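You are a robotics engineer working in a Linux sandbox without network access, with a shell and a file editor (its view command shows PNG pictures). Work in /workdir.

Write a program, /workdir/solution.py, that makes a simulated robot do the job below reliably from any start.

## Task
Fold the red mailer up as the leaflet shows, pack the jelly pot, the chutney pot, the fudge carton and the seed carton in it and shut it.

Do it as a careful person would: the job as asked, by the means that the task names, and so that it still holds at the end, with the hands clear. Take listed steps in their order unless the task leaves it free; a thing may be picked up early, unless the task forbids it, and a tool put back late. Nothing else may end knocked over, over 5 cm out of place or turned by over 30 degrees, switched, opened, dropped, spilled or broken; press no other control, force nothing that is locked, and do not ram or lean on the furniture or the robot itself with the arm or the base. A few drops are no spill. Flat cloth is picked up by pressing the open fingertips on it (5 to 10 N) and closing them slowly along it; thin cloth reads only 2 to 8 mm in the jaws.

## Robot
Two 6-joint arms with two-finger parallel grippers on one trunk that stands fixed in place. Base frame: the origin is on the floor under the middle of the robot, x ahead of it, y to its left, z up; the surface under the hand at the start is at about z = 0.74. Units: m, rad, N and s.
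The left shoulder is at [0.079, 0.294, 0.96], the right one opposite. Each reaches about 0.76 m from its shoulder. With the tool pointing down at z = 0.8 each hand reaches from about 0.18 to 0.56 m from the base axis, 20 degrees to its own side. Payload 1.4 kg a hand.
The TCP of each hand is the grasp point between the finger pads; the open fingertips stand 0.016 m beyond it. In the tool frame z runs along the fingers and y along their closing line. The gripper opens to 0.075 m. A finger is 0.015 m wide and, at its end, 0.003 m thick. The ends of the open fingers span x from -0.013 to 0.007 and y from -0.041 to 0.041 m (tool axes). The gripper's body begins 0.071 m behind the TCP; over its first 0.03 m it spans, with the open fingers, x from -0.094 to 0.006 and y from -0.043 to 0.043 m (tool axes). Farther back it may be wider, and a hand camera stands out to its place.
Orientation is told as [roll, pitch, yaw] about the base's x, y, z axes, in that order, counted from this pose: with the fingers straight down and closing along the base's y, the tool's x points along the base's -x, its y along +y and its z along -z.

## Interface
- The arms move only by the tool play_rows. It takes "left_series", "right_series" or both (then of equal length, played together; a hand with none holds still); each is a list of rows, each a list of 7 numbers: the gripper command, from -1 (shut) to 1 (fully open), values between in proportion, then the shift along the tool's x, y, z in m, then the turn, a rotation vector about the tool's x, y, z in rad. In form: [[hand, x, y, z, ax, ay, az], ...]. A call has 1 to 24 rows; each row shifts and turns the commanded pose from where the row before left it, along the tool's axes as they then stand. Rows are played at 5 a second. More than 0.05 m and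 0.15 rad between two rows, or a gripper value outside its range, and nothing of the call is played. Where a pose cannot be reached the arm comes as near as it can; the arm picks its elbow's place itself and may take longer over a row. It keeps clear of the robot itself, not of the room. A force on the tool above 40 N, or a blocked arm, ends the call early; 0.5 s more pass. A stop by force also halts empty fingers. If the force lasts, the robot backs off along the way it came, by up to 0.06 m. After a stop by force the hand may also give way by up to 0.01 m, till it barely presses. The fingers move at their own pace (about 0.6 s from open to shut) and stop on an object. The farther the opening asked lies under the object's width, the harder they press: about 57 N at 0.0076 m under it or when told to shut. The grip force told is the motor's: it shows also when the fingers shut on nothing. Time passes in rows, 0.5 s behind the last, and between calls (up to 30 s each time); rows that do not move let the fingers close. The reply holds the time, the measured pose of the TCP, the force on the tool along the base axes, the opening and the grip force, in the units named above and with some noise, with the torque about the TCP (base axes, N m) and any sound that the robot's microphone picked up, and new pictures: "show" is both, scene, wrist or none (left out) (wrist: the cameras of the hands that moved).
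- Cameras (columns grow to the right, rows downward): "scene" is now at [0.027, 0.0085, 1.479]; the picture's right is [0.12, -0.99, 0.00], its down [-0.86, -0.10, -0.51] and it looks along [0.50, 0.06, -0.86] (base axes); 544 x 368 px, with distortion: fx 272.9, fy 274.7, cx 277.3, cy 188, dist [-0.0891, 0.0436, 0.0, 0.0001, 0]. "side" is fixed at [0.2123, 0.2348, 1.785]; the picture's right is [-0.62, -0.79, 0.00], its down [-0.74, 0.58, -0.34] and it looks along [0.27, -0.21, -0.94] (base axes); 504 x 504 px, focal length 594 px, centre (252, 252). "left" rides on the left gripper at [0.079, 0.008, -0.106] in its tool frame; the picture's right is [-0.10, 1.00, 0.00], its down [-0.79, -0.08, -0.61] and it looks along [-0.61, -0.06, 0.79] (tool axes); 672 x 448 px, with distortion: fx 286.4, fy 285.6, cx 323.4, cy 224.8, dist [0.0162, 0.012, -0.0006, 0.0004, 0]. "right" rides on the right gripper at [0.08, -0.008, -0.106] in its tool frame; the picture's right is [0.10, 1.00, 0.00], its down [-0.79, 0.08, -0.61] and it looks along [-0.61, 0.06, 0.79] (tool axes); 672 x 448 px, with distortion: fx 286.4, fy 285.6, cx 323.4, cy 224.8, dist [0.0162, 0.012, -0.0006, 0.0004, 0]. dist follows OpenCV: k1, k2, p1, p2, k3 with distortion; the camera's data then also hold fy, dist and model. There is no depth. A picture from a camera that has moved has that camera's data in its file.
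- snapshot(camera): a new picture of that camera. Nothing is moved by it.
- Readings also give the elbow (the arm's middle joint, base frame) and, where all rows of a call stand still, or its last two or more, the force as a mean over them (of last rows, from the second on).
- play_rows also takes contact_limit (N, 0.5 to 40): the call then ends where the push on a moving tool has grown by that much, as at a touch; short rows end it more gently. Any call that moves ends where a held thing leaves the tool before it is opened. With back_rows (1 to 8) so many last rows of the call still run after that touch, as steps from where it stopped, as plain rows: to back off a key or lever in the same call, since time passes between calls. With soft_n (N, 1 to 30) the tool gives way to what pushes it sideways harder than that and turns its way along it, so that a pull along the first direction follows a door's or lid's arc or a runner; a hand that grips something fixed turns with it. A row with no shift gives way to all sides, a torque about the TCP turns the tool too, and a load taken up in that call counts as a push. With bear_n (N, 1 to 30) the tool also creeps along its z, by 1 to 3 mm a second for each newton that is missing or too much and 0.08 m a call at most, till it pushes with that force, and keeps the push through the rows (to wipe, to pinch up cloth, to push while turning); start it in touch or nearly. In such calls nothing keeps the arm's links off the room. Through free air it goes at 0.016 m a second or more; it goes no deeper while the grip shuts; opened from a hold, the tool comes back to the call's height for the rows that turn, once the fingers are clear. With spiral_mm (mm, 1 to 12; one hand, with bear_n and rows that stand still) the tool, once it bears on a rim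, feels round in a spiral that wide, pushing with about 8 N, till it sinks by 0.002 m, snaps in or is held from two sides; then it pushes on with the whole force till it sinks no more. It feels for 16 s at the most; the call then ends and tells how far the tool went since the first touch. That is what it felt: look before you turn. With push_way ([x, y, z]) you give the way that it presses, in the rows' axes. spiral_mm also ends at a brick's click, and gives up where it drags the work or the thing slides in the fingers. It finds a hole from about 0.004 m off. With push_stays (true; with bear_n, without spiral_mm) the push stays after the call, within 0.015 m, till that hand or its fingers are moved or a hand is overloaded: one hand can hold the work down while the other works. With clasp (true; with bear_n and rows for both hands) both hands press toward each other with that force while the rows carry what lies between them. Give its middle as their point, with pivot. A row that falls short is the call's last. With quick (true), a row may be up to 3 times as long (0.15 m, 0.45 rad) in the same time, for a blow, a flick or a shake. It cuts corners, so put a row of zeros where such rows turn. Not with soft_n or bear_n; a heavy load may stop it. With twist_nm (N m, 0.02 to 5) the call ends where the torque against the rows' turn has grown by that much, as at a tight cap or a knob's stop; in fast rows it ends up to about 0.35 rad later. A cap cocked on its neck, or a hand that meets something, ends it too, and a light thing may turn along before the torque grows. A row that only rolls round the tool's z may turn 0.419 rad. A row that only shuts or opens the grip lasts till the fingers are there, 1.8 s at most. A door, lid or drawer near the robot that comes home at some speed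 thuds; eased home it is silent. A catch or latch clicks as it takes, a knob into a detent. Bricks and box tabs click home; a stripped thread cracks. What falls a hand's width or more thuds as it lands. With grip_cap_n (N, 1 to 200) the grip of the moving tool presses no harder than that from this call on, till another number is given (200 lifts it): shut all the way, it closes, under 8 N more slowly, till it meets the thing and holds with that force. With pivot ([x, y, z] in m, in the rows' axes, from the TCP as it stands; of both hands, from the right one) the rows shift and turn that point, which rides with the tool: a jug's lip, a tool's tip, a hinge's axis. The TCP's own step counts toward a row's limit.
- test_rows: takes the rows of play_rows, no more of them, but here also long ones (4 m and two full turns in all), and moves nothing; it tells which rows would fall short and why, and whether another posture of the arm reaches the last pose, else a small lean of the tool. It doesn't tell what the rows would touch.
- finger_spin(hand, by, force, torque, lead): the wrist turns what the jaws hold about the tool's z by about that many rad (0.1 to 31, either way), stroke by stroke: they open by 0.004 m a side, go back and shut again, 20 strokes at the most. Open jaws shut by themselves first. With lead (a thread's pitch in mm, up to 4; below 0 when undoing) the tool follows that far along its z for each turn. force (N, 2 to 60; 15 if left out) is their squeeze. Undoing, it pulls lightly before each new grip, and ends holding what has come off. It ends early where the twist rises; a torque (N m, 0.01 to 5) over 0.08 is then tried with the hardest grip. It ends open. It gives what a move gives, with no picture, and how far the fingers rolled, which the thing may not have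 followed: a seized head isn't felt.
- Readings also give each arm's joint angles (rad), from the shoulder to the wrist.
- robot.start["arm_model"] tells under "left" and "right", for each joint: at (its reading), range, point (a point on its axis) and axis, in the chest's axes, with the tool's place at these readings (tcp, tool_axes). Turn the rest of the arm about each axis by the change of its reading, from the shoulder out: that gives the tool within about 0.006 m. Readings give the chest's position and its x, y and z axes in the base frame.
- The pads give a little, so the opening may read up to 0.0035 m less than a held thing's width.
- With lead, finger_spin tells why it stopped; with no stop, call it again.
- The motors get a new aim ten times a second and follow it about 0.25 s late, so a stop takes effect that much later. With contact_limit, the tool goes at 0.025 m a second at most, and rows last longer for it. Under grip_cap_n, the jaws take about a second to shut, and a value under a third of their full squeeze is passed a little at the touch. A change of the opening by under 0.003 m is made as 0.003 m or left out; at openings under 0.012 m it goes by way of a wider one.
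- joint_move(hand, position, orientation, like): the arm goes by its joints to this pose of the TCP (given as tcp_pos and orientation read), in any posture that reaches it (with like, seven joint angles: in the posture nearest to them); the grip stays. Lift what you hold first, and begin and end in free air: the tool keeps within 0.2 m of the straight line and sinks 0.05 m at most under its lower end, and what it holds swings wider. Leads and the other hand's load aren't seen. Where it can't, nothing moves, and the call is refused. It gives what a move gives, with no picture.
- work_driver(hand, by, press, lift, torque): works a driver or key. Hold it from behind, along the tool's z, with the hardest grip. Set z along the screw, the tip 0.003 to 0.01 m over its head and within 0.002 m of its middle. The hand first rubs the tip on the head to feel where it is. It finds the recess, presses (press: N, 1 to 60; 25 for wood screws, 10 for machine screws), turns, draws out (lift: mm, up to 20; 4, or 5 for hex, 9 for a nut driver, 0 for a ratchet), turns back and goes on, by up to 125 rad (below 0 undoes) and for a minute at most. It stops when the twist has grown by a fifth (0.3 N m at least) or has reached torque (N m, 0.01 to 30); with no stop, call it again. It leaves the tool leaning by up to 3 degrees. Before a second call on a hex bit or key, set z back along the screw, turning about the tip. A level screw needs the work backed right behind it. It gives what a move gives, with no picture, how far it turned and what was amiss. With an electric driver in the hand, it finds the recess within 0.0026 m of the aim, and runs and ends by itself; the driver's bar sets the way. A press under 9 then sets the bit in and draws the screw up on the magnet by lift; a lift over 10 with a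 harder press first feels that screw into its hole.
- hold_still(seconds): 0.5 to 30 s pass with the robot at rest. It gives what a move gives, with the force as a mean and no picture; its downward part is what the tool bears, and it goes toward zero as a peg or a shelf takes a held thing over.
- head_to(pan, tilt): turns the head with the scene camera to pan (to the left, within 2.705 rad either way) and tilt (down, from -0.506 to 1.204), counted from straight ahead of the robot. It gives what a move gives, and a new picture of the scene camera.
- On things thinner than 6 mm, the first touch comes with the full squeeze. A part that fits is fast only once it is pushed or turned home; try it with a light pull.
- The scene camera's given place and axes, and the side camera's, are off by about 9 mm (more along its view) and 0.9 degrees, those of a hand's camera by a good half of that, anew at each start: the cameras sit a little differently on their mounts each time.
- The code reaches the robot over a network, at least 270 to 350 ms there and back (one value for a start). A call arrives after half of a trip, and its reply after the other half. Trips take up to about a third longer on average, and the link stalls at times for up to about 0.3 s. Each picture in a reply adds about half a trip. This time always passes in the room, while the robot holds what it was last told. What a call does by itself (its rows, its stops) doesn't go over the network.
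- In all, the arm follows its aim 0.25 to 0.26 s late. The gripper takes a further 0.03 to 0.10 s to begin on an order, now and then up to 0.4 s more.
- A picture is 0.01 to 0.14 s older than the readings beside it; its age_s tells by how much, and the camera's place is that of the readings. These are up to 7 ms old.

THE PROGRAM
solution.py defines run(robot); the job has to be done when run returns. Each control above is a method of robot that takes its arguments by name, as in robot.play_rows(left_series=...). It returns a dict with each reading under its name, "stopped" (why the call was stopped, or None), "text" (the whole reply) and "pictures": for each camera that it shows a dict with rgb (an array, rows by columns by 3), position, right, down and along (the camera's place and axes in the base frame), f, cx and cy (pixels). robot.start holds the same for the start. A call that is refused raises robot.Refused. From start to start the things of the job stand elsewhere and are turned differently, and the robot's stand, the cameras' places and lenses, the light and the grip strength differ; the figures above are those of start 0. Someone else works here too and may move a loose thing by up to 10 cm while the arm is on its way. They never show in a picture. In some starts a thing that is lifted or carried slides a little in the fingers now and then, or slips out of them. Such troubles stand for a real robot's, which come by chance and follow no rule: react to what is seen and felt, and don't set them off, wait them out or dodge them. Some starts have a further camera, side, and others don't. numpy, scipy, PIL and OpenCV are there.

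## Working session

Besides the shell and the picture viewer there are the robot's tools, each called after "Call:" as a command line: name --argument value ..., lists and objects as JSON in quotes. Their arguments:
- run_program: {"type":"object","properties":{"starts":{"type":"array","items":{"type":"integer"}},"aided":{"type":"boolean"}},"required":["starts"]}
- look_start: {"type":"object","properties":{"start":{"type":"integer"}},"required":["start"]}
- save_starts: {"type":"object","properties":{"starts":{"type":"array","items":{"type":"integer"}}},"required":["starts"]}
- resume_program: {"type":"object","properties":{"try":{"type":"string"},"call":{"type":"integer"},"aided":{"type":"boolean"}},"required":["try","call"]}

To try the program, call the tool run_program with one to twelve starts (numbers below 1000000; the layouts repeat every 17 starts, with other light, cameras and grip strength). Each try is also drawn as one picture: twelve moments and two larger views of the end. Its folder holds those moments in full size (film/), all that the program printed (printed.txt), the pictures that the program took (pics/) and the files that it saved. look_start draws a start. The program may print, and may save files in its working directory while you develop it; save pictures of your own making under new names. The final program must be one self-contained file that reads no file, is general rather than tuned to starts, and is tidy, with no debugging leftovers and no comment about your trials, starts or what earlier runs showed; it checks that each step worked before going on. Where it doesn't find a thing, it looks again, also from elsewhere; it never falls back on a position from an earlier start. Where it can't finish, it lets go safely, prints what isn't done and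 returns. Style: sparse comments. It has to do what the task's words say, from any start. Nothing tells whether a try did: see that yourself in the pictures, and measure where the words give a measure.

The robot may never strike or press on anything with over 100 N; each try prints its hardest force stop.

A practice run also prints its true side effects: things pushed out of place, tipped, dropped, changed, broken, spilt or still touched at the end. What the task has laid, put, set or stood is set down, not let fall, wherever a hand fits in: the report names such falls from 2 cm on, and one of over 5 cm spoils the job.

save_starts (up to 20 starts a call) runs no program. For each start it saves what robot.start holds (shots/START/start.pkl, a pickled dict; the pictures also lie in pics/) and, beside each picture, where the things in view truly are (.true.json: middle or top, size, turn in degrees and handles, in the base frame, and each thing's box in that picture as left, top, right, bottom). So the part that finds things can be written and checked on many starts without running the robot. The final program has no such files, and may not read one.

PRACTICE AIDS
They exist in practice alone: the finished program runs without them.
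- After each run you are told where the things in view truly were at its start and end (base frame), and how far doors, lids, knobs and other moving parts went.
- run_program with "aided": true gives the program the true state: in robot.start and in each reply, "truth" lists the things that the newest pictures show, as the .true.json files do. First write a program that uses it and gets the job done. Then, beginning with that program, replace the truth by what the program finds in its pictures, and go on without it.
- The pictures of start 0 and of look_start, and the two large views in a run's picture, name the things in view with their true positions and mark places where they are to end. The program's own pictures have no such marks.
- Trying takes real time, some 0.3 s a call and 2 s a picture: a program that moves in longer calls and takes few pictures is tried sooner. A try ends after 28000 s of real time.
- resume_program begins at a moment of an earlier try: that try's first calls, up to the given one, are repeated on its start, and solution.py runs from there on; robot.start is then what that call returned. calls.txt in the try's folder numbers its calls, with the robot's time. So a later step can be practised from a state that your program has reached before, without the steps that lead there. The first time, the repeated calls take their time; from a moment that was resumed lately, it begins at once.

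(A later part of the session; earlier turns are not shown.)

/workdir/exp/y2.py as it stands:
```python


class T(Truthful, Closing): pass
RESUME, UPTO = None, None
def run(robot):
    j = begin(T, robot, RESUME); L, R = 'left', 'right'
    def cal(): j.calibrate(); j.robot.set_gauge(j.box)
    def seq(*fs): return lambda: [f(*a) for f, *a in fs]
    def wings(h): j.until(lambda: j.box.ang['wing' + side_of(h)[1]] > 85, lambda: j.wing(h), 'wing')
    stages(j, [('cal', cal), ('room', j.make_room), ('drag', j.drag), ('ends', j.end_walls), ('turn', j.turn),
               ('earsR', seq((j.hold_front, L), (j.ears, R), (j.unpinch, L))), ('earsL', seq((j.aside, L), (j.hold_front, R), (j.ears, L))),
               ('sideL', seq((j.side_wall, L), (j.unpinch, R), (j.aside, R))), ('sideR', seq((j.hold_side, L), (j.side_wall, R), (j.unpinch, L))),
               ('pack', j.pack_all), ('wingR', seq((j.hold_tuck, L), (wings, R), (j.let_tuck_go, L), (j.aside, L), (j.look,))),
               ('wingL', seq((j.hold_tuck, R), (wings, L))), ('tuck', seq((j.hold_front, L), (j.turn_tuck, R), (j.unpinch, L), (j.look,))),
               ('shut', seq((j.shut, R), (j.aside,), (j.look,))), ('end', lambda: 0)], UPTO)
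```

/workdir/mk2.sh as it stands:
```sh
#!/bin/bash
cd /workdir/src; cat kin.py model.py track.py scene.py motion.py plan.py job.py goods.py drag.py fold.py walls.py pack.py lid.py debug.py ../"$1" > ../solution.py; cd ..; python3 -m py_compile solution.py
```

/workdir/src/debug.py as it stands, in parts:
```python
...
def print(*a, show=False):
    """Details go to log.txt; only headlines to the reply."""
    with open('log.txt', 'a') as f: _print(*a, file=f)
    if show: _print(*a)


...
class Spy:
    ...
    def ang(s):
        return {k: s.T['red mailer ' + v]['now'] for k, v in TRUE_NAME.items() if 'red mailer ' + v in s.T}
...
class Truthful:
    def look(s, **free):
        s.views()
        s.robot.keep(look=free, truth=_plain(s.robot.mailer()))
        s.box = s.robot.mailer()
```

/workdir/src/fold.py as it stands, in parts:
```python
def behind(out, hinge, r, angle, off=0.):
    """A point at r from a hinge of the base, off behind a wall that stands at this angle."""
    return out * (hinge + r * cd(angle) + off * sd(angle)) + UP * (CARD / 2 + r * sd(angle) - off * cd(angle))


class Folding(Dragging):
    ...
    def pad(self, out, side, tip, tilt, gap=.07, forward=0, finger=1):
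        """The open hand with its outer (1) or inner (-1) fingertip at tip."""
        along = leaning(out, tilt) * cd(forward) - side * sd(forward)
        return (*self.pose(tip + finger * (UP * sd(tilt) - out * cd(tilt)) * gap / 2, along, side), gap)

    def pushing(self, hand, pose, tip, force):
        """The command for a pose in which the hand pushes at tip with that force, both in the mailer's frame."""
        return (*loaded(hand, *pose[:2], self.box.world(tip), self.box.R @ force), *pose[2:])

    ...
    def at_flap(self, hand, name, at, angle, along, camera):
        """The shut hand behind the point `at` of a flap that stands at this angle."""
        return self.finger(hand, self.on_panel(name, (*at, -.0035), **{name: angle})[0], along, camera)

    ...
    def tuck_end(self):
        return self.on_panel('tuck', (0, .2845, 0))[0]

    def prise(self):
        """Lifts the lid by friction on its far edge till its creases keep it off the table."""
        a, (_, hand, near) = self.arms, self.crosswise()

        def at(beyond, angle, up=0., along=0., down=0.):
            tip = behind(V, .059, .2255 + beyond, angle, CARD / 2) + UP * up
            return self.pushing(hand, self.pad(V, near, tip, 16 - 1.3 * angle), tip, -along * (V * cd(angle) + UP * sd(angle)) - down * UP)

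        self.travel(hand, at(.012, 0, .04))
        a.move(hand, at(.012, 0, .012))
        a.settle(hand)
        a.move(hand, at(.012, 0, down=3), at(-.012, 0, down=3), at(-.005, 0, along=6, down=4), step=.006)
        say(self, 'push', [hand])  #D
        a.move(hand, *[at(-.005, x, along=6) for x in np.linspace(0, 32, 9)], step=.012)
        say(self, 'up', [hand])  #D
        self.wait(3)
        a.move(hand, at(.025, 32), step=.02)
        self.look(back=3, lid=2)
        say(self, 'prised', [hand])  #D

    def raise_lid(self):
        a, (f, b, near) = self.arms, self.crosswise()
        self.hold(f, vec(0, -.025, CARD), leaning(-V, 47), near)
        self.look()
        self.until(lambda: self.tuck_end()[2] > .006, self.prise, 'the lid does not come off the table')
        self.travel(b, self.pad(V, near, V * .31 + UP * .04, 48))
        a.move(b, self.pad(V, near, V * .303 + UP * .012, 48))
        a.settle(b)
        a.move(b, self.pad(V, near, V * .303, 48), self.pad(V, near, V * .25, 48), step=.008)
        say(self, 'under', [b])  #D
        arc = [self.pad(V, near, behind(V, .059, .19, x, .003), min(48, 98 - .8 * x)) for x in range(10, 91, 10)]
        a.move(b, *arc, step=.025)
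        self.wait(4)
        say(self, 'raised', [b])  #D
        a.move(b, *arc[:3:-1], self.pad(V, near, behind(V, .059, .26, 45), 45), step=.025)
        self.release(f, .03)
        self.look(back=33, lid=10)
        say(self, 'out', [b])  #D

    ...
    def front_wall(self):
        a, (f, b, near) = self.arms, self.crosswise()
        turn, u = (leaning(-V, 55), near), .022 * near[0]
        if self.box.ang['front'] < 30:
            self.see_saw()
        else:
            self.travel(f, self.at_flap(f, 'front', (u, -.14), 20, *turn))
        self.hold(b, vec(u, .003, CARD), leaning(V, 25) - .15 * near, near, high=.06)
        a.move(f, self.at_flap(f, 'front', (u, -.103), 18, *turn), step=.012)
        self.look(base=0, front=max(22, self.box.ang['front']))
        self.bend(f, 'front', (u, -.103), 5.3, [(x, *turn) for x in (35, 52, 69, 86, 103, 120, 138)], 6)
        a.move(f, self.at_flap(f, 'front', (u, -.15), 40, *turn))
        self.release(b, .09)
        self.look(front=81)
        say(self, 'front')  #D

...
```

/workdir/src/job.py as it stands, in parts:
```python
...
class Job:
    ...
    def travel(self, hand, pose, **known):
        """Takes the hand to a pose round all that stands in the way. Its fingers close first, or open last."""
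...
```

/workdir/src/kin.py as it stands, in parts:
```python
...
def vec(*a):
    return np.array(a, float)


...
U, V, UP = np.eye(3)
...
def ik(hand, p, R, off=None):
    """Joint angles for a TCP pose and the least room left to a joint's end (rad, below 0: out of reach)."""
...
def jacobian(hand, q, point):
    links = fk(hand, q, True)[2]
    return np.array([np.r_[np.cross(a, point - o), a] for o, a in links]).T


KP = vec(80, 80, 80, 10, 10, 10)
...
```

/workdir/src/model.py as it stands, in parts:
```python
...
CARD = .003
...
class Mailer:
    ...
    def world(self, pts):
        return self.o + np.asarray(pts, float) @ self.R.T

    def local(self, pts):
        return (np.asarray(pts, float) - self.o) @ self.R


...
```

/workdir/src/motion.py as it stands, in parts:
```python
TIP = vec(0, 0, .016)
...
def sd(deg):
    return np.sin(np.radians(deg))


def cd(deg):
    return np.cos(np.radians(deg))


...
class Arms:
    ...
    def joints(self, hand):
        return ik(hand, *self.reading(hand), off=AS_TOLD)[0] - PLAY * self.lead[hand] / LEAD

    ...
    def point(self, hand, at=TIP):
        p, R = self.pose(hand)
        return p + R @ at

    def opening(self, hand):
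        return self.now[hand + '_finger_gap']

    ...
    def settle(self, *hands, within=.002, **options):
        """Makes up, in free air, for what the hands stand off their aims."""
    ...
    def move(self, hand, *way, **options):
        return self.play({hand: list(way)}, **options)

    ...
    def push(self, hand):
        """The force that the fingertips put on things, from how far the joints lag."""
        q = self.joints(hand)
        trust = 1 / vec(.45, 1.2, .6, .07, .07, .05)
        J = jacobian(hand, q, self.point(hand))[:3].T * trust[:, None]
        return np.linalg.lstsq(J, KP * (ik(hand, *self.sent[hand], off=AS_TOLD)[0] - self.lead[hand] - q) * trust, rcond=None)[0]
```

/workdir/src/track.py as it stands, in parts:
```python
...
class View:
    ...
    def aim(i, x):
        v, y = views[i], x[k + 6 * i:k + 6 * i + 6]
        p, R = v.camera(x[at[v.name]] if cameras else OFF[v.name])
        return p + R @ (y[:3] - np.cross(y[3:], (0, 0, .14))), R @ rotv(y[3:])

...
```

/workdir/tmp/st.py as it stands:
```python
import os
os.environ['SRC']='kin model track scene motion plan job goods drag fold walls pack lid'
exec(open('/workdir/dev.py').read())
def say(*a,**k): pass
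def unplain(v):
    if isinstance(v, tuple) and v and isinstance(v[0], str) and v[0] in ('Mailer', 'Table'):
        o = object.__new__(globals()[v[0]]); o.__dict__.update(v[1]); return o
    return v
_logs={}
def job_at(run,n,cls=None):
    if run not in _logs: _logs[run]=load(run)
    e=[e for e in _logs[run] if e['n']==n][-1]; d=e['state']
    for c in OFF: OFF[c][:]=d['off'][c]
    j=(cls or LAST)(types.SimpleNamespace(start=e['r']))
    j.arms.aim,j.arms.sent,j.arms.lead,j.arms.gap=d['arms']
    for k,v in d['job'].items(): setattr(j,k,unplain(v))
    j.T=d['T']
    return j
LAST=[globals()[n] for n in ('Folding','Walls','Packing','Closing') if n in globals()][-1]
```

Call:
run_program --starts '[9,14,2]' --aided true

```text
start 9: the program ran to its end; ended at 415 s after 238 calls; force stops 0; side effects: none; picture: runs/060_start9/film.png
truly, at the start (base frame, m): red mailer middle [0.377, -0.114, 0.741], turned -80.0 degrees; jelly pot middle [0.328, 0.328, 0.756], turned -15.0 degrees; red mailer inside top [0.381, -0.114, 0.743], turned -80.0 degrees; chutney pot middle [0.538, 0.393, 0.756], turned 62.0 degrees; fudge carton middle [0.326, -0.467, 0.75], turned 87.0 degrees; seed carton middle [0.398, -0.538, 0.749], turned -38.0 degrees; red mailer left front ear middle [0.27, -0.005, 0.741], turned to -0.0 degrees (shut 90.0, open 0.0); red mailer left wall top middle [0.349, 0.048, 0.741], turned to 0.0 degrees (shut 90.0, open 0.0); red mailer left inner wall middle [0.343, 0.079, 0.741], turned to 0.0 degrees (shut 90.0, open 0.0); red mailer left outer wall middle [0.354, 0.016, 0.741], turned to -0.0 degrees (shut 90.0, open 0.0); red mailer front wall middle [0.291, -0.13, 0.741], turned to 0.0 degrees (shut 90.0, open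 0.0); red mailer left back ear middle [0.441, 0.025, 0.741], turned to 0.0 degrees (shut 90.0, open 0.0); red mailer right front ear middle [0.314, -0.253, 0.741], turned to -0.0 degrees (shut 90.0, open 0.0); red mailer right outer wall middle [0.4, -0.245, 0.741], turned to -0.0 degrees (shut 90.0, open 0.0); red mailer right wall top middle [0.406, -0.277, 0.741], turned to 0.0 degrees (shut 90.0, open 0.0); red mailer right inner wall middle [0.412, -0.308, 0.741], turned to 0.0 degrees (shut 90.0, open 0.0)
truly, at the end (base frame, m): red mailer middle [0.392, -0.021, 0.742], turned 2.0 degrees; red mailer inside top [0.392, -0.017, 0.743], turned 2.0 degrees; chutney pot middle [0.387, 0.443, 0.756], turned 74.0 degrees; fudge carton middle [0.326, -0.467, 0.75], turned 87.0 degrees; seed carton middle [0.398, -0.538, 0.749], turned -38.0 degrees; red mailer front wall middle [0.395, -0.105, 0.755], turned to 27.7 degrees (shut 90.0, open 0.0); red mailer back wall middle [0.389, 0.063, 0.757], turned to 32.6 degrees (shut 90.0, open 0.0); red mailer left front ear middle [0.269, -0.109, 0.754], turned to 0.1 degrees (shut 90.0, open 0.0); red mailer lid middle [0.387, 0.134, 0.806], turned to 3.1 degrees (shut 90.0, open 0.0); red mailer left back ear middle [0.263, 0.057, 0.757], turned to 0.2 degrees (shut 90.0, open 0.0); red mailer left outer wall middle [0.26, -0.026, 0.742], turned to 0.5 degrees (shut 90.0, open 0.0); red mailer left lid wing middle [0.273, 0.13, 0.807], turned to 0.5 degrees (shut 90.0, open 0.0); red mailer right front ear middle [0.521, -0.1, 0.754], turned to 0.2 degrees (shut 90.0, open 0.0); red mailer left wall top middle [0.228, -0.027, 0.742], turned to 0.0 degrees (shut 90.0, open 0.0); red mailer right back ear middle [0.515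, 0.066, 0.757], turned to 0.2 degrees (shut 90.0, open 0.0); red mailer right outer wall middle [0.525, -0.016, 0.742], turned to 0.2 degrees (shut 90.0, open 0.0)
truly, parts that move: red mailer left front ear turns from 90 (shut) to 0 (open) degrees: -0 at the start, -0 to 0.1 on the way, 0.1 at the end; red mailer left wall top turns from 90 (shut) to 0 (open) degrees: 0 at the start, 0 to 0 on the way, 0 at the end; red mailer left inner wall turns from 90 (shut) to 0 (open) degrees: 0 at the start, 0 to 0 on the way, 0 at the end; red mailer left outer wall turns from 90 (shut) to 0 (open) degrees: -0 at the start, -0 to 0.8 on the way, 0.5 at the end; red mailer front wall turns from 90 (shut) to 0 (open) degrees: 0 at the start, 0 to 37.1 on the way, 27.7 at the end; red mailer left back ear turns from 90 (shut) to 0 (open) degrees: 0 at the start, 0 to 0.3 on the way, 0.2 at the end; red mailer right front ear turns from 90 (shut) to 0 (open) degrees: -0 at the start, -0 to 0.3 on the way, 0.2 at the end; red mailer right outer wall turns from 90 (shut) to 0 (open) degrees: -0 at the start, -0 to 0.5 on the way, 0.2 at the end
cal@1 room@58 drag@92 ends@111 FAILED #238 Trouble('the front wall does not stay up') | t 413 real 472 front=28 back=33 lid=3

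start 14: the program ran to its end; ended at 422 s after 254 calls; force stops 0; side effects: none; picture: runs/060_start14/film.png
truly, at the start (base frame, m): red mailer middle [0.342, 0.012, 0.741], turned -85.0 degrees; jelly pot middle [0.488, 0.517, 0.756], turned -53.0 degrees; red mailer inside top [0.346, 0.012, 0.743], turned -85.0 degrees; chutney pot middle [0.26, 0.367, 0.756], turned 62.0 degrees; fudge carton middle [0.232, -0.222, 0.75], turned 9.0 degrees; seed carton middle [0.521, -0.237, 0.749], turned 57.0 degrees; red mailer left inner wall middle [0.325, 0.208, 0.741], turned to 0.0 degrees (shut 90.0, open 0.0); red mailer left wall top middle [0.327, 0.176, 0.741], turned to 0.0 degrees (shut 90.0, open 0.0); red mailer left outer wall middle [0.33, 0.144, 0.741], turned to -0.0 degrees (shut 90.0, open 0.0); red mailer left front ear middle [0.244, 0.13, 0.741], turned to -0.0 degrees (shut 90.0, open 0.0); red mailer left back ear middle [0.417, 0.145, 0.741], turned to 0.0 degrees (shut 90.0, open 0.0); red mailer right inner wall middle [0.359, -0.184, 0.741], turned to 0.0 degrees (shut 90.0, open 0.0); red mailer left lid wing middle [0.507, 0.14, 0.741], turned to 0.0 degrees (shut 90.0, open 0.0); red mailer front wall middle [0.254, 0.004, 0.741], turned to 0.0 degrees (shut 90.0, open 0.0); red mailer right wall top middle [0.356, -0.153, 0.741], turned to 0.0 degrees (shut 90.0, open 0.0); red mailer back wall middle [0.43, 0.019, 0.741], turned to -0.0 degrees (shut 90.0, open 0.0)
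truly, at the end (base frame, m): red mailer middle [0.394, 0.002, 0.741], turned 4.0 degrees; jelly pot middle [0.488, 0.517, 0.756], turned -53.0 degrees; red mailer inside top [0.394, 0.006, 0.743], turned 4.0 degrees; chutney pot middle [0.324, 0.453, 0.756], turned 75.0 degrees; fudge carton middle [0.306, -0.471, 0.75], turned -35.0 degrees; seed carton middle [0.406, -0.441, 0.749], turned -22.0 degrees; red mailer front wall middle [0.4, -0.083, 0.754], turned to 25.7 degrees (shut 90.0, open 0.0); red mailer back wall middle [0.387, 0.085, 0.757], turned to 31.4 degrees (shut 90.0, open 0.0); red mailer left front ear middle [0.275, -0.092, 0.754], turned to 0.0 degrees (shut 90.0, open 0.0); red mailer left outer wall middle [0.262, -0.008, 0.742], turned to 0.4 degrees (shut 90.0, open 0.0); red mailer left back ear middle [0.262, 0.074, 0.756], turned to 0.1 degrees (shut 90.0, open 0.0); red mailer lid middle [0.382, 0.154, 0.808], turned to 7.6 degrees (shut 90.0, open 0.0); red mailer right front ear middle [0.526, -0.073, 0.754], turned to 0.0 degrees (shut 90.0, open 0.0); red mailer left lid wing middle [0.269, 0.147, 0.809], turned to 0.0 degrees (shut 90.0, open 0.0); red mailer left wall top middle [0.229, -0.011, 0.742], turned to -0.0 degrees (shut 90.0, open 0.0); red mailer right back ear middle [0.513, 0.094, 0.756], turned to 0.1 degrees (shut 90.0, open 0.0)
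truly, parts that move: red mailer left inner wall turns from 90 (shut) to 0 (open) degrees: 0 at the start, 0 to 0 on the way, -0 at the end; red mailer left wall top turns from 90 (shut) to 0 (open) degrees: 0 at the start, 0 to 0 on the way, -0 at the end; red mailer left outer wall turns from 90 (shut) to 0 (open) degrees: -0 at the start, -0 to 0.9 on the way, 0.4 at the end; red mailer left front ear turns from 90 (shut) to 0 (open) degrees: -0 at the start, -0 to 0.1 on the way, 0 at the end; red mailer left back ear turns from 90 (shut) to 0 (open) degrees: 0 at the start, 0 to 0.2 on the way, 0.1 at the end; red mailer right inner wall turns from 90 (shut) to 0 (open) degrees: 0 at the start, 0 to 0 on the way, 0 at the end; red mailer left lid wing turns from 90 (shut) to 0 (open) degrees: 0 at the start, 0 to 0.1 on the way, 0 at the end; red mailer front wall turns from 90 (shut) to 0 (open) degrees: 0 at the start, 0 to 34.3 on the way, 25.7 at the end
cal@1 room@58 drag@109 ends@128 FAILED #254 Trouble('the front wall does not stay up') | t 421 real 474 front=26 back=31 lid=8

start 2: the program ran to its end; ended at 442 s after 260 calls; force stops 0; side effects: none; picture: runs/060_start2/film.png
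truly, at the start (base frame, m): red mailer middle [0.421, 0.091, 0.741], turned -121.0 degrees; jelly pot middle [0.417, 0.463, 0.756], turned -19.0 degrees; red mailer inside top [0.424, 0.089, 0.743], turned -121.0 degrees; chutney pot middle [0.453, 0.342, 0.756], turned 159.0 degrees; fudge carton middle [0.355, -0.297, 0.75], turned 103.0 degrees; seed carton middle [0.461, -0.35, 0.749], turned 33.0 degrees; red mailer front wall middle [0.345, 0.136, 0.741], turned to 0.0 degrees (shut 90.0, open 0.0); red mailer left front ear middle [0.411, 0.244, 0.741], turned to -0.0 degrees (shut 90.0, open 0.0); red mailer right inner wall middle [0.319, -0.077, 0.741], turned to 0.0 degrees (shut 90.0, open 0.0); red mailer right wall top middle [0.335, -0.05, 0.741], turned to 0.0 degrees (shut 90.0, open 0.0); red mailer right front ear middle [0.281, 0.028, 0.741], turned to -0.0 degrees (shut 90.0, open 0.0); red mailer right outer wall middle [0.352, -0.023, 0.741], turned to -0.0 degrees (shut 90.0, open 0.0); red mailer left outer wall middle [0.489, 0.204, 0.741], turned to -0.0 degrees (shut 90.0, open 0.0); red mailer left wall top middle [0.506, 0.232, 0.741], turned to 0.0 degrees (shut 90.0, open 0.0); red mailer left inner wall middle [0.522, 0.259, 0.741], turned to 0.0 degrees (shut 90.0, open 0.0); red mailer right back ear middle [0.43, -0.062, 0.741], turned to 0.0 degrees (shut 90.0, open 0.0)
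truly, at the end (base frame, m): red mailer middle [0.398, 0.026, 0.741], turned -179.0 degrees; jelly pot middle [0.417, 0.463, 0.756], turned -19.0 degrees; red mailer inside top [0.398, 0.022, 0.743], turned -179.0 degrees; chutney pot middle [0.324, 0.505, 0.756], turned -169.0 degrees; fudge carton middle [0.5, -0.442, 0.75], turned 161.0 degrees; seed carton middle [0.393, -0.441, 0.749], turned -22.0 degrees; red mailer front wall middle [0.397, 0.111, 0.755], turned to 27.1 degrees (shut 90.0, open 0.0); red mailer back wall middle [0.399, -0.058, 0.757], turned to 31.6 degrees (shut 90.0, open 0.0); red mailer right front ear middle [0.271, 0.108, 0.754], turned to 0.1 degrees (shut 90.0, open 0.0); red mailer right outer wall middle [0.265, 0.025, 0.742], turned to 0.4 degrees (shut 90.0, open 0.0); red mailer lid middle [0.4, -0.127, 0.808], turned to 6.7 degrees (shut 90.0, open 0.0); red mailer right back ear middle [0.273, -0.058, 0.756], turned to 0.1 degrees (shut 90.0, open 0.0); red mailer left front ear middle [0.523, 0.111, 0.754], turned to 0.1 degrees (shut 90.0, open 0.0); red mailer right lid wing middle [0.286, -0.13, 0.808], turned to 0.1 degrees (shut 90.0, open 0.0); red mailer right wall top middle [0.233, 0.024, 0.742], turned to 0.0 degrees (shut 90.0, open 0.0); red mailer left back ear middle [0.525, -0.055, 0.756], turned to 0.1 degrees (shut 90.0, open 0.0)
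truly, parts that move: red mailer front wall turns from 90 (shut) to 0 (open) degrees: 0 at the start, 0 to 36.6 on the way, 27.1 at the end; red mailer left front ear turns from 90 (shut) to 0 (open) degrees: -0 at the start, -0 to 0.1 on the way, 0.1 at the end; red mailer right inner wall turns from 90 (shut) to 0 (open) degrees: 0 at the start, 0 to 0 on the way, -0 at the end; red mailer right wall top turns from 90 (shut) to 0 (open) degrees: 0 at the start, 0 to 0 on the way, 0 at the end; red mailer right front ear turns from 90 (shut) to 0 (open) degrees: -0 at the start, -0 to 0.1 on the way, 0.1 at the end; red mailer right outer wall turns from 90 (shut) to 0 (open) degrees: -0 at the start, -0 to 0.9 on the way, 0.4 at the end; red mailer left outer wall turns from 90 (shut) to 0 (open) degrees: -0 at the start, -0 to 0.5 on the way, 0.1 at the end; red mailer left wall top turns from 90 (shut) to 0 (open) degrees: 0 at the start, 0 to 0 on the way, -0 at the end
cal@1 room@58 drag@119 ends@132 FAILED #260 Trouble('the front wall does not stay up') | t 441 real 492 front=27 back=32 lid=7
```

```bash
cd /workdir; sed -n '/== ends/,$p' runs/060_start9/log.txt | cut -c1-200 | sed 's/  */ /g' | head -42
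```

```text
== ends@111
#115 hold r[ -2 -27 1] F[ 0.2 0.6 -17. ] g0 | M[1 0 1] y-0 t0 | 
#122 push l[ 3 261 11] F[ 0.2 -10.7 -6.6] g71 | M[0 0 1] y0 t0 | 
#123 up l[ 8 187 88] F[-0.5 -0.1 -3.7] g70 | M[0 0 1] y0 t0 | lid=2
#128 prised l[ 2 240 114] F[-0.1 0.6 -1.5] g70 | M[0 0 1] y0 t0 | 
#133 under l[ 11 239 31] F[-0.1 -6.3 -4.5] g70 | M[0 0 1] y0 t0 | lid=5
#135 raised l[ 2 37 205] F[-0.5 -0.7 0.4] g70 | M[0 0 1] y0 t0 | back=76 lid=15 tuck=3
#140 out l[ 4 217 212] F[-0.1 -0.5 -0.8] g70 | M[0 0 1] y0 t0 | back=37 lid=5
#144 tipped l[ 2 203 46] F[ 0.1 -0.5 -0.8] g0 r[ -24 -150 13] F[ 1.3 1.4 -1. ] g0 | M[-1 13 38] y0 t37 | 
#154 hold l[-24 4 2] F[ -0.3 1.2 -14.5] g0 | M[ 1 -1 1] y0 t0 | front=29 back=34
#159 front 35 [-22. -98. 23.] r[-20 -94 31] F[ 0.9 1.8 -0.6] g0 | M[0 0 1] y0 t0 | front=27
#160 front 52 [-22. -90. 33.] r[-23 -80 49] F[ 0.9 2.2 -0.7] g0 | M[0 0 1] y0 t0 | 
#161 front 69 [-22. -79. 41.] r[-24 -76 42] F[ 0.7 2.4 -1.8] g0 | M[0 0 1] y0 t0 | 
#162 front 86 [-22. -67. 45.] r[-22 -68 39] F[ 0.6 2.1 -1.4] g0 | M[0 0 1] y0 t0 | 
#163 front 103 [-22. -54. 45.] r[-25 -57 36] F[ 0.5 2.1 -1.5] g0 | M[0 0 1] y0 t0 | 
#164 front 120 [-22. -41. 42.] r[-24 -46 32] F[ 0.2 1.4 -0.9] g0 | M[0 0 1] y0 t0 | 
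#165 front 138 [-22. -30. 35.] r[-24 -36 25] F[ 0.6 2. -1.3] g0 | M[0 0 1] y0 t0 | 
#166 front 138 [-22. -30. 35.] r[-23 -32 28] F[ 0.4 1.5 -0.4] g0 | M[0 0 1] y0 t0 | 
#173 front l[-27 2 94] F[0.4 1.4 1.3] g0 r[ -18 -130 58] F[ 0.8 0.4 -0.6] g0 | M[0 0 1] y0 t0 | 
#177 tipped l[ -3 201 46] F[0.1 0.9 1.6] g0 r[ -19 -148 16] F[ 0.8 0.4 -1.1] g0 | M[ 0 12 37] y0 t35 | 
#187 hold l[-20 9 2] F[ -0.4 -1. -17.6] g0 | M[ 1 -1 1] y0 t0 | front=36 lid=3
#192 front 35 [-22. -98. 23.] r[-20 -93 31] F[ 0.2 0.4 -0.3] g0 | M[0 0 1] y0 t0 | front=27
#193 front 52 [-22. -90. 33.] r[-23 -79 48] F[-0. 0.5 -0.6] g0 | M[0 0 1] y0 t0 | 
#194 front 69 [-22. -79. 41.] r[-24 -76 42] F[ 0.4 1.3 -1.4] g0 | M[0 0 1] y0 t0 | 
#195 front 86 [-22. -67. 45.] r[-23 -68 40] F[ 0.2 0.8 -0.9] g0 | M[0 0 1] y0 t0 | 
#196 front 103 [-22. -54. 45.] r[-24 -56 38] F[ 1. 1.5 -1. ] g0 | M[0 0 1] y0 t0 | 
#197 front 120 [-22. -41. 42.] r[-19 -46 36] F[ 0.3 2.2 -1.8] g0 | M[0 0 1] y0 t0 | 
#198 front 138 [-22. -30. 35.] r[-26 -38 22] F[ 0.2 1.9 -1.6] g0 | M[0 0 1] y0 t0 | 
#199 front 138 [-22. -30. 35.] r[-24 -33 25] F[ 0.2 1.5 -0.5] g0 | M[0 0 1] y0 t0 | 
#206 front l[-22 10 93] F[ 0.4 -0.4 -1.7] g0 r[ -21 -132 58] F[ 0.5 0.9 -0.8] g0 | M[0 0 1] y0 t0 | 
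#210 tipped l[ 1 203 46] F[ 0.3 -0.7 -1.1] g0 r[ -20 -150 13] F[ 0.3 0.8 -1. ] g0 | M[-1 11 35] y0 t34 | tuck=1
#219 hold l[-22 9 2] F[ -0.2 -0.8 -16.6] g0 | M[ 0 -1 1] y0 t0 | front=37
#224 front 35 [-22. -98. 23.] r[-19 -93 31] F[ 1. 1.4 -0.8] g0 | M[0 0 1] y0 t0 | front=28
#225 front 52 [-22. -90. 33.] r[-23 -80 48] F[ 0.6 1.8 -1. ] g0 | M[0 0 1] y0 t0 | 
#226 front 69 [-22. -79. 41.] r[-23 -77 44] F[ 0.9 3.1 -2.3] g0 | M[0 0 1] y0 t0 | 
#227 front 86 [-22. -67. 45.] r[-23 -67 40] F[ 0.6 2.4 -2. ] g0 | M[0 0 1] y0 t0 | 
#228 front 103 [-22. -54. 45.] r[-23 -57 38] F[ 0.8 2.7 -2. ] g0 | M[0 0 1] y0 t0 | 
#229 front 120 [-22. -41. 42.] r[-23 -46 32] F[ 0.3 2. -1.6] g0 | M[0 0 1] y0 t0 | 
#230 front 138 [-22. -30. 35.] r[-25 -36 24] F[ 0.1 1.4 -1.4] g0 | M[0 0 1] y0 t0 | 
#231 front 138 [-22. -30. 35.] r[-24 -32 27] F[ 0.5 1.2 -0.4] g0 | M[0 0 1] y0 t0 | 
#238 front l[-25 11 88] F[0.2 0.8 0.1] g0 r[ -20 -133 58] F[ 0.8 2. -1.4] g0 | M[0 0 2] y0 t0 | 
Traceback (most recent call last):
```

```bash
cd /workdir && for s in 14 2; do sed -n '/== ends/,$p' runs/060_start$s/log.txt | cut -c1-200 | sed 's/  */ /g' | head -10; done; python3 - <<'E'
exec(open('/workdir/tmp/st.py').read())
for run,ns in (('060_start9',range(119,124)),('060_start9',range(129,134))):
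  for n in ns:
    j=job_at(run,n); a=j.arms; h='left'; at=TIP+vec(0,-a.opening(h)/2,0)
    pts=[j.box.local(a.point(h,TIP+vec(0,s*a.opening(h)/2,0))) for s in (1,-1)]; s=1 if pts[0][2]<pts[1][2] else -1
    p,R=a.aim[h]
    print(n,(j.box.local(a.point(h,TIP+vec(0,s*a.opening(h)/2,0)))*1e3).round(1),'aim',(j.box.local(p+R@(TIP+vec(0,s*.035,0)))*1e3).round(1),j.box.R.T@a.push(h),np.degrees(ik(h,*a.aim[h])[0]-a.joints(h)))
J=jacobian(h,a.joints(h),a.point(h,TIP+vec(0,s*.035,0)))[:3]; print(np.linalg.inv(J/KP@J.T)/1000)
E
```

```text
== ends@128
#132 hold r[ 0 -26 1] F[ -0.2 -0.5 -16.3] g0 | M[0 0 1] y0 t0 | 
#140 push l[ 1 249 11] F[ 0.2 -7.9 -4.8] g70 | M[0 0 1] y0 t0 | 
#141 up l[ 0 216 98] F[ 0. -5.5 -2.2] g70 | M[0 0 1] y0 t0 | back=13 lid=22 tuck=5
#146 prised l[ -2 244 117] F[ 0.2 -1.3 2.2] g70 | M[0 0 1] y0 t0 | back=-0 lid=6 tuck=0
#149 under l[ 8 236 30] F[-0.8 -4.8 -3.3] g70 | M[0 0 1] y0 t0 | lid=7
#151 raised l[ 0 35 204] F[-0.2 -0.3 1.2] g70 | M[0 0 1] y0 t0 | back=72 lid=21 tuck=3
#156 out l[ -3 218 208] F[-0.2 1. 1. ] g70 | M[0 0 1] y0 t0 | back=35 lid=9
#160 tipped l[ 0 202 44] F[0.1 0.1 0.9] g0 r[ -25 -147 13] F[-0.2 -2.3 1.4] g0 | M[ 0 10 35] y0 t33 | back=34
#170 hold l[-24 5 0] F[ -0.1 0.3 -15.8] g0 | M[0 2 1] y0 t0 | front=31 tuck=1
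== ends@132
#137 hold l[ 4 -25 0] F[ -0.5 -0.6 -15.7] g0 | M[0 1 1] y-0 t0 | 
#144 push r[ 1 260 11] F[ -0.5 -10.1 -6. ] g71 | M[0 0 1] y0 t0 | 
#145 up r[ 2 214 98] F[-0.4 -5.3 -1.5] g71 | M[0 0 1] y0 t0 | back=13 lid=21 tuck=5
#150 prised r[ 0 241 116] F[-0.1 0.4 -0.6] g70 | M[0 0 1] y0 t0 | back=-0 lid=6 tuck=0
#154 under r[ -8 234 32] F[ 0.2 -3.8 -3.1] g70 | M[0 0 1] y0 t0 | lid=8
#156 raised r[ 0 36 208] F[-0.1 -1.8 -1.7] g70 | M[0 0 1] y0 t0 | back=73 lid=20 tuck=3
#161 out r[ -2 217 212] F[-0.2 -0.7 -1.3] g70 | M[0 0 1] y0 t0 | back=35 lid=8
#165 tipped l[ 25 -148 11] F[-0.4 -1.1 0.6] g0 r[ 0 201 46] F[-0.3 -0. -0.7] g0 | M[ 0 12 35] y0 t34 | 
#175 hold r[23 5 1] F[ 0.1 0. -16.4] g0 | M[0 0 1] y0 t0 | front=31 back=32 tuck=1
119 [  0.2 296.4  42.7] aim [  0.  296.5  40. ] [ 0.03 -0.09 -0.6 ] [ 0.09  0.54 -0.15 -0.15  0.26  0.27]
120 [  0.1 295.8  16.1] aim [  0.  296.5  12. ] [0.08 0.26 0.86] [-0.08  1.05 -0.61  0.15  0.12  0.26]
121 [ -0.5 296.8  10.4] aim [  0.  296.5  12. ] [ 0.   -0.3  -1.23] [ 0.13 -0.53  0.4  -0.36  0.23  0.28]
122 [  2.5 295.9   3.5] aim [ -1.9 251.5  -3.3] [  0.15 -10.69  -6.59] [  1.9    1.09   1.08  -3.08 -10.01   1.3 ]
123 [  9.1 153.8  76.1] aim [  7.6 149.6  76.6] [-0.47 -0.12 -3.66] [ 0.04 -0.89  1.22 -1.19 -1.23  0.07]
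129 [  2.1 310.5  37.1] aim [ -0. 310.  40.] [-0.46 -0.11 -0.15] [-0.01 -0.6   0.42  0.49 -0.09 -0.6 ]
130 [ -0.4 306.2   9.4] aim [  0. 303.  12.] [-0.45 -0.78 -0.18] [ 0.46 -0.12 -0.37  0.66 -0.22  0.01]
131 [ -2.1 300.7  11.2] aim [  0. 303.  12.] [0.33 0.81 0.47] [-0.28 -0.29  0.04 -0.31  0.08 -0.17]
132 [  0.6 301.5  11.5] aim [  0. 303.  12.] [0.17 0.32 0.09] [-0.25 -0.36  0.46 -0.3   0.1   0.11]
133 [ 11.7 262.7   5.8] aim [  0. 250.  -0.] [-0.1  -6.27 -4.53] [ 1.36  0.82  1.42 -0.73 -1.29  0.42]
[[ 0.14 -0.05 -0.05]
 [-0.05  0.33  0.19]
 [-0.05  0.19  0.45]]
```

```bash
cd /workdir && python3 - <<'E'
exec(open('/workdir/tmp/st.py').read())
j=job_at('060_start9',121); h='left'
for tilt in (0,5,10,16):
  o=''
  for fw in (-15,0,15,25):
    tip=V*.29; p,R,g=j.pad(V,-U,tip,tilt,forward=fw); q,room=ik(h,p,R)
    J=j.box.R.T@jacobian(h,q,j.box.world(tip))[:3]; K=np.linalg.inv(J/KP@J.T)/1000
    o+=f' | fw{fw} room{room:.2f} Kv={K[:,1]} Kzz={K[2,2]:.2f}'
  print(tilt,o)
E
```

```text
0  | fw-15 room0.41 Kv=[ 0.    0.2  -0.04] Kzz=0.40 | fw0 room0.82 Kv=[ 0.02  0.2  -0.05] Kzz=0.55 | fw15 room0.96 Kv=[ 0.04  0.2  -0.07] Kzz=0.82 | fw25 room0.75 Kv=[ 0.07  0.21 -0.1 ] Kzz=1.12
5  | fw-15 room0.43 Kv=[ 0.    0.2  -0.02] Kzz=0.40 | fw0 room0.83 Kv=[ 0.01  0.2  -0.02] Kzz=0.56 | fw15 room0.94 Kv=[ 0.02  0.2  -0.02] Kzz=0.85 | fw25 room0.73 Kv=[ 0.04  0.2  -0.04] Kzz=1.19
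10  | fw-15 room0.43 Kv=[0.01 0.2  0.  ] Kzz=0.41 | fw0 room0.84 Kv=[0.01 0.2  0.01] Kzz=0.57 | fw15 room0.92 Kv=[0.   0.2  0.03] Kzz=0.88 | fw25 room0.72 Kv=[-0.    0.2   0.03] Kzz=1.24
16  | fw-15 room0.43 Kv=[0.01 0.2  0.03] Kzz=0.41 | fw0 room0.85 Kv=[-0.    0.2   0.05] Kzz=0.57 | fw15 room0.91 Kv=[-0.02  0.21  0.09] Kzz=0.89 | fw25 room0.70 Kv=[-0.05  0.21  0.13] Kzz=1.27
```

```bash
cd /workdir && python3 - <<'E'
s=open('src/fold.py').read()
old=s[s.index("        def at(beyond, angle"):s.index("        say(self, 'push', [hand])")]
new='''        def at(beyond, angle, up, along=0., down=0.):
            tip = behind(V, .059, .2255 + beyond, angle, CARD / 2) + UP * up
            return self.pushing(hand, self.pad(V, near, tip, 11 - 1.2 * angle), tip, -along * (V * cd(angle) + UP * sd(angle)) - down * UP)

        self.travel(hand, at(.012, 0, .04))
        a.move(hand, at(.012, 0, .012))
        a.settle(hand)
        a.move(hand, *[at(.012, 0, 0, down=3)] * 2, step=.006)
        floor = self.box.local(a.point(hand))[2] - .035 * sd(11)
        a.move(hand, at(-.012, 0, floor, down=2), at(-.005, 0, floor, along=6, down=2.5), step=.006)
'''
s=s.replace(old,new)
s=s.replace("at(-.005, x, along=6) for x","at(-.005, x, 0, along=6) for x").replace("at(.025, 32), step","at(.025, 32, 0), step")
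s=s.replace("self.tuck_end()[2] > .006","self.tuck_end()[2] > .009")
s=s.replace("self.pad(V, near, V * .303, 48), self.pad(V, near, V * .25, 48), step=.008)","*[self.pad(V, near, vec(0, v, .004), 48) for v in (.303, .25)], step=.008)")
s=s.replace('''        a.move(f, self.at_flap(f, 'front', (u, -.103), 18, *turn), step=.012)
        self.look(base=0, front=max(22, self.box.ang['front']))
''','''        self.look(base=0, front=max(30, self.box.ang['front']))
        a.move(f, self.at_flap(f, 'front', (u, -.103), 18, *turn), step=.012)
''')
open('src/fold.py','w').write(s)
s=open('exp/y2.py').read().replace("RESUME, UPTO = None, None","RESUME, UPTO = '060_start9', None")
open('exp/y2.py','w').write(s)
E
./mk2.sh exp/y2.py
```

```text
(no output)
```

Call:
resume_program --try "060_start9" --call 111 --aided true

```text
start 9: the program ran to its end; ended at 711 s after 296 calls; force stops 0; side effects: none; picture: runs/061_start9/film.png
truly, at the start (base frame, m): red mailer middle [0.377, -0.114, 0.741], turned -80.0 degrees; jelly pot middle [0.328, 0.328, 0.756], turned -15.0 degrees; red mailer inside top [0.381, -0.114, 0.743], turned -80.0 degrees; chutney pot middle [0.538, 0.393, 0.756], turned 62.0 degrees; fudge carton middle [0.326, -0.467, 0.75], turned 87.0 degrees; seed carton middle [0.398, -0.538, 0.749], turned -38.0 degrees; red mailer left front ear middle [0.27, -0.005, 0.741], turned to -0.0 degrees (shut 90.0, open 0.0); red mailer left wall top middle [0.349, 0.048, 0.741], turned to 0.0 degrees (shut 90.0, open 0.0); red mailer left inner wall middle [0.343, 0.079, 0.741], turned to 0.0 degrees (shut 90.0, open 0.0); red mailer left outer wall middle [0.354, 0.016, 0.741], turned to -0.0 degrees (shut 90.0, open 0.0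); red mailer front wall middle [0.291, -0.13, 0.741], turned to 0.0 degrees (shut 90.0, open 0.0); red mailer left back ear middle [0.441, 0.025, 0.741], turned to 0.0 degrees (shut 90.0, open 0.0); red mailer right front ear middle [0.314, -0.253, 0.741], turned to -0.0 degrees (shut 90.0, open 0.0); red mailer right outer wall middle [0.4, -0.245, 0.741], turned to -0.0 degrees (shut 90.0, open 0.0); red mailer right wall top middle [0.406, -0.277, 0.741], turned to 0.0 degrees (shut 90.0, open 0.0); red mailer right inner wall middle [0.412, -0.308, 0.741], turned to 0.0 degrees (shut 90.0, open 0.0)
truly, at the end (base frame, m): red mailer middle [0.423, 0.004, 0.741], turned -84.0 degrees; jelly pot middle [0.491, 0.471, 0.756], turned 1.0 degrees; red mailer inside top [0.427, 0.004, 0.743], turned -84.0 degrees; chutney pot middle [0.387, 0.443, 0.756], turned 74.0 degrees; fudge carton middle [0.326, -0.467, 0.75], turned 87.0 degrees; seed carton middle [0.398, -0.538, 0.749], turned -38.0 degrees; red mailer left inner wall middle [0.409, 0.131, 0.803], turned to 71.7 degrees (shut 90.0, open 0.0); red mailer left front ear middle [0.374, 0.099, 0.773], turned to 90.1 degrees (shut 90.0, open 0.0); red mailer left wall top middle [0.407, 0.152, 0.782], turned to 29.2 degrees (shut 90.0, open 0.0); red mailer left back ear middle [0.457, 0.112, 0.777], turned to 81.2 degrees (shut 90.0, open 0.0); red mailer left outer wall middle [0.409, 0.129, 0.76], turned to 40.4 degrees (shut 90.0, open 0.0); red mailer left lid wing middle [0.507, 0.127, 0.852], turned to 0.7 degrees (shut 90.0, open 0.0); red mailer front wall middle [0.359, -0.003, 0.77], turned to 79.6 degrees (shut 90.0, open 0.0); red mailer back wall middle [0.493, 0.012, 0.768], turned to 67.2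 degrees (shut 90.0, open 0.0); red mailer lid middle [0.519, 0.014, 0.85], turned to 7.6 degrees (shut 90.0, open 0.0); red mailer tuck flap middle [0.541, 0.017, 0.93], turned to -0.3 degrees (shut 90.0, open 0.0)
truly, parts that move: red mailer left front ear turns from 90 (shut) to 0 (open) degrees: -0 at the start, -1.4 to 164.6 on the way, 90.1 at the end; red mailer left wall top turns from 90 (shut) to 0 (open) degrees: 0 at the start, 0 to 54.9 on the way, 29.2 at the end; red mailer left inner wall turns from 90 (shut) to 0 (open) degrees: 0 at the start, 0 to 123.7 on the way, 71.7 at the end; red mailer left outer wall turns from 90 (shut) to 0 (open) degrees: -0 at the start, -0 to 90.6 on the way, 40.4 at the end; red mailer front wall turns from 90 (shut) to 0 (open) degrees: 0 at the start, 0 to 134.9 on the way, 79.6 at the end; red mailer left back ear turns from 90 (shut) to 0 (open) degrees: 0 at the start, 0 to 150.9 on the way, 81.2 at the end; red mailer right front ear turns from 90 (shut) to 0 (open) degrees: -0 at the start, -1.4 to 166.2 on the way, 97.6 at the end; red mailer right outer wall turns from 90 (shut) to 0 (open) degrees: -0 at the start, -0 to 3.3 on the way, 0.7 at the end
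ends@112 turn@229 earsR@243 earsL@302 sideL@360 sideR@407 FAILED #407 Trouble('the left hand finds no free way') | t 711 real 817 front=80 back=67 lid=8 fearR=98 bearR=86 fearL=90 bearL=81 outerL=40 topL=29 innerL=72
```

```bash
cd /workdir; cat > lg <<'E'
#!/bin/bash
# lg run from to : compact log
sed -n "/== $2/,/== ${3:-zzzz}/p" runs/$1/log.txt | cut -c1-210 | sed 's/  */ /g; s/\[ /[/g; s/\. / /g; s/\.\]/]/g; s/ y-\?0 t0//; s/M\[-\?[01] -\?[01] [012]\] |//'
E
chmod +x lg; ./lg 061_start9 ends earsL
```

```text
== ends@112
#117 hold r[0 -25 2] F[0.4 -0.5 -15.2] g0 |  
#126 push l[1 247 10] F[-0 -7 -1.5] g71 |  
#127 up l[7 181 86] F[-0.1 0.1 0.8] g70 |  
#132 prised l[0 238 115] F[-0 0.5 -0 ] g70 |  
#138 push l[-1 247 9] F[0.2 -7 -1.2] g71 |  
#139 up l[-2 216 97] F[0.4 -5.7 -1.4] g70 |  back=13 lid=22 tuck=5
#144 prised l[-1 241 115] F[-0.1 -0 -0.4] g70 |  back=-0 lid=6 tuck=1
#148 under l[7 233 32] F[-0.6 -3.1 -2.5] g70 |  lid=8
#150 raised l[0 36 208] F[-0 -1.7 -1.3] g70 |  back=72 lid=21 tuck=3
#155 out l[-1 217 208] F[-0.2 0.6 0.1] g70 |  back=35 lid=9
#159 tipped l[1 202 46] F[0.3 -0.2 -0.6] g0 r[-21 -148 14] F[0.4 -0.9 0.5] g0 | M[-1 11 37] y0 t35 | 
#169 hold l[-22 6 2] F[0.1 -1.3 -19 ] g0 | M[2 0 1] | front=32 back=32 tuck=1
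#174 front 35 [-22 -98 23] r[-21 -100 16] F[-0.4 -0.9 3.1] g0 |  front=30
#175 front 52 [-22 -90 33] r[-21 -88 31] F[-0.5 0.6 5.4] g0 |  front=48
#176 front 69 [-22 -79 41] r[-21 -78 43] F[-0.8 1.8 5.3] g0 |  front=68 lid=8
#177 front 86 [-22 -67 45] r[-22 -66 48] F[-0.6 3.1 2.8] g0 |  front=84
#178 front 103 [-22 -54 45] r[-25 -54 48] F[0 3.8 0.4] g0 |  front=99
#179 front 120 [-22 -41 42] r[-24 -41 44] F[0.1 2.8 -0.9] g0 |  front=116
#180 front 138 [-22 -30 35] r[-25 -30 36] F[0.9 3.5 -3.5] g0 |  front=133
#181 front 138 [-22 -30 35] r[-24 -29 35] F[1.3 3.4 -3.7] g0 |  front=135
#188 front l[-24 5 93] F[0.7 -1.3 -2.9] g0 r[-19 -131 59] F[-0.4 -1.3 0.8] g0 |  front=79
#198 hold r[-2 6 1] F[0.1 0.8 -17.6] g0 |  back=33
#202 back 45 [0 126 62] l[14 127 71] F[-0.9 -4 -3.1] g0 |  back=44 lid=12
#203 back 62 [0 106 79] l[-7 103 78] F[-0 -2.8 -0.6] g0 |  back=57
#204 back 78 [0 83 88] l[-6 86 82] F[1.5 -5.4 -1 ] g0 |  back=69
#205 back 92 [0 61 92] l[1 62 89] F[0.6 -4.5 -1.1] g0 |  back=85
#206 back 104 [0 42 90] l[2 42 92] F[0.2 -4.5 -2.5] g0 |  back=97
#207 back 104 [0 42 90] l[0 42 92] F[0.4 -5 -2.9] g0 |  
#215 block l[-2 131 60] F[1.7 -4 -1.4] g0 r[-23 -69 7] F[0.1 2.4 -1.4] g0 |  back=50 lid=9
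#216 back 55 [0 96 46] l[0 98 47] F[1 -2.9 -0.9] g0 | M[0 -1 1] y-1 t0 | 
#217 back 72 [0 82 55] l[-1 80 57] F[0.9 -3.6 -0.7] g0 | M[0 -7 3] y-1 t2 | back=61
#218 back 89 [0 65 59] l[0 61 62] F[0.8 -4.1 -1 ] g0 | M[1 -8 3] y-2 t1 | back=79
#219 back 106 [0 48 59] l[0 46 60] F[0.4 -3.6 -2.9] g0 | M[1 -9 1] y-2 t0 | back=96
#220 back 123 [0 32 53] l[0 30 56] F[0.4 -2.8 -4.6] g0 | M[1 -9 1] y-2 t0 | back=112
#221 back 139 [0 19 43] l[0 13 45] F[0.4 -1.2 -5.4] g0 | M[1 -9 1] y-2 t0 | back=132
#222 back 139 [0 19 43] l[0 13 45] F[0.5 -0.8 -6.1] g0 | M[1 -9 1] y-2 t0 | 
#228 back l[-1 143 82] F[1.3 -2.6 -1 ] g0 r[-15 -116 40] F[0.7 4.2 -2.7] g0 |  back=77
== turn@229
#235 pinch l[0 -61 29] F[0.7 -0.7 -3.3] g2 |  front=90 back=74
#237 turned l[0 -53 30] F[1.2 -0.2 -4.3] g2 | M[-4 9 3] y2 t1 | front=87 back=71 fearR=29
== earsR@243
#248 pinch l[-57 -60 27] F[0.3 -0.1 -5.8] g2 | M[0 -3 2] | front=90 fearR=11
#254 bearR 5 [135 69 24] r[133 70 28] F[0.7 -0.8 0.5] g0 |  bearR=9
#255 bearR 30 [133 55 29] r[130 57 32] F[-0 -1.3 0.5] g0 | M[1 -1 3] y0 t1 | bearR=24
#256 bearR 60 [122 41 34] r[124 44 35] F[-1.3 -1.2 0.3] g0 | M[1 -1 3] y-1 t1 | back=82 bearR=49
#257 bearR 80 [111 36 36] r[112 34 36] F[-1.7 -0.2 0.4] g0 | M[1 -1 2] y-1 t0 | bearR=81
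#258 bearR 95 [102 34 37] r[100 31 36] F[-0.6 -0.1 1.3] g0 | M[1 -1 1] y-1 t0 | back=75 bearR=100
#259 bearR 95 [102 34 37] r[100 31 36] F[-0 -0.1 1.7] g0 | M[1 -1 1] y-1 t0 | 
#265 off r[174 50 80] F[0.5 0.1 0.8] g0 |  bearR=56
#270 bearR 45 [128 45 31] r[131 41 27] F[-0.4 0.7 -1.1] g0 |  bearR=67
#271 bearR 70 [117 35 34] r[117 31 30] F[-0.9 1.6 -1.8] g0 |  bearR=83
#272 bearR 90 [105 32 35] r[101 30 37] F[-0.8 1.3 -1.2] g0 |  back=69 bearR=100
#273 bearR 112 [92 32 35] r[89 37 42] F[-0.7 1.3 -1.3] g0 |  back=67 bearR=116
#274 bearR 133 [80 38 33] r[81 39 34] F[-0.7 0.9 -0.3] g0 |  bearR=130
#275 bearR 152 [71 45 31] r[74 45 31] F[0 -0.5 1.8] g0 |  bearR=143
#276 bearR 152 [71 45 31] r[71 46 31] F[-0.2 0.1 0.9] g0 |  bearR=146
#282 off r[134 -1 84] F[-0.5 1.1 -1.3] g0 |  bearR=86
#286 fearR 0 [135 -64 27] r[134 -66 26] F[1.2 -0.9 2.1] g0 |  
#287 fearR 22 [134 -51 27] r[133 -50 27] F[0.6 0.3 1.2] g0 | M[-1 0 1] y1 t0 | fearR=21
#288 fearR 45 [128 -38 27] r[127 -41 27] F[-0.1 1.1 1.1] g0 | M[-1 1 1] y1 t0 | fearR=44
#289 fearR 68 [118 -28 27] r[116 -33 27] F[0 0.6 2.6] g0 | M[-2 1 1] y1 t0 | fearR=82
#290 fearR 90 [105 -24 27] r[107 -27 26] F[-0.9 0.7 0.8] g0 | M[-2 1 1] y1 t0 | fearR=107
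#291 fearR 112 [92 -25 27] r[90 -23 29] F[-0.5 -0.1 1.1] g0 | M[-2 1 1] y1 t0 | fearR=129
#292 fearR 133 [80 -30 27] r[78 -29 27] F[-0.1 -0.5 0.7] g0 | M[-2 1 1] y1 t0 | fearR=148
#293 fearR 152 [71 -38 27] r[72 -40 24] F[0.5 -0.9 2.2] g0 | M[-2 1 1] y1 t0 | fearR=166
#294 fearR 152 [71 -38 27] r[72 -40 24] F[0.5 -0.8 2.4] g0 | M[-2 1 1] y1 t0 | 
#300 off r[137 11 67] F[1 -0.5 2.8] g0 |  fearR=98
== earsL@302
```

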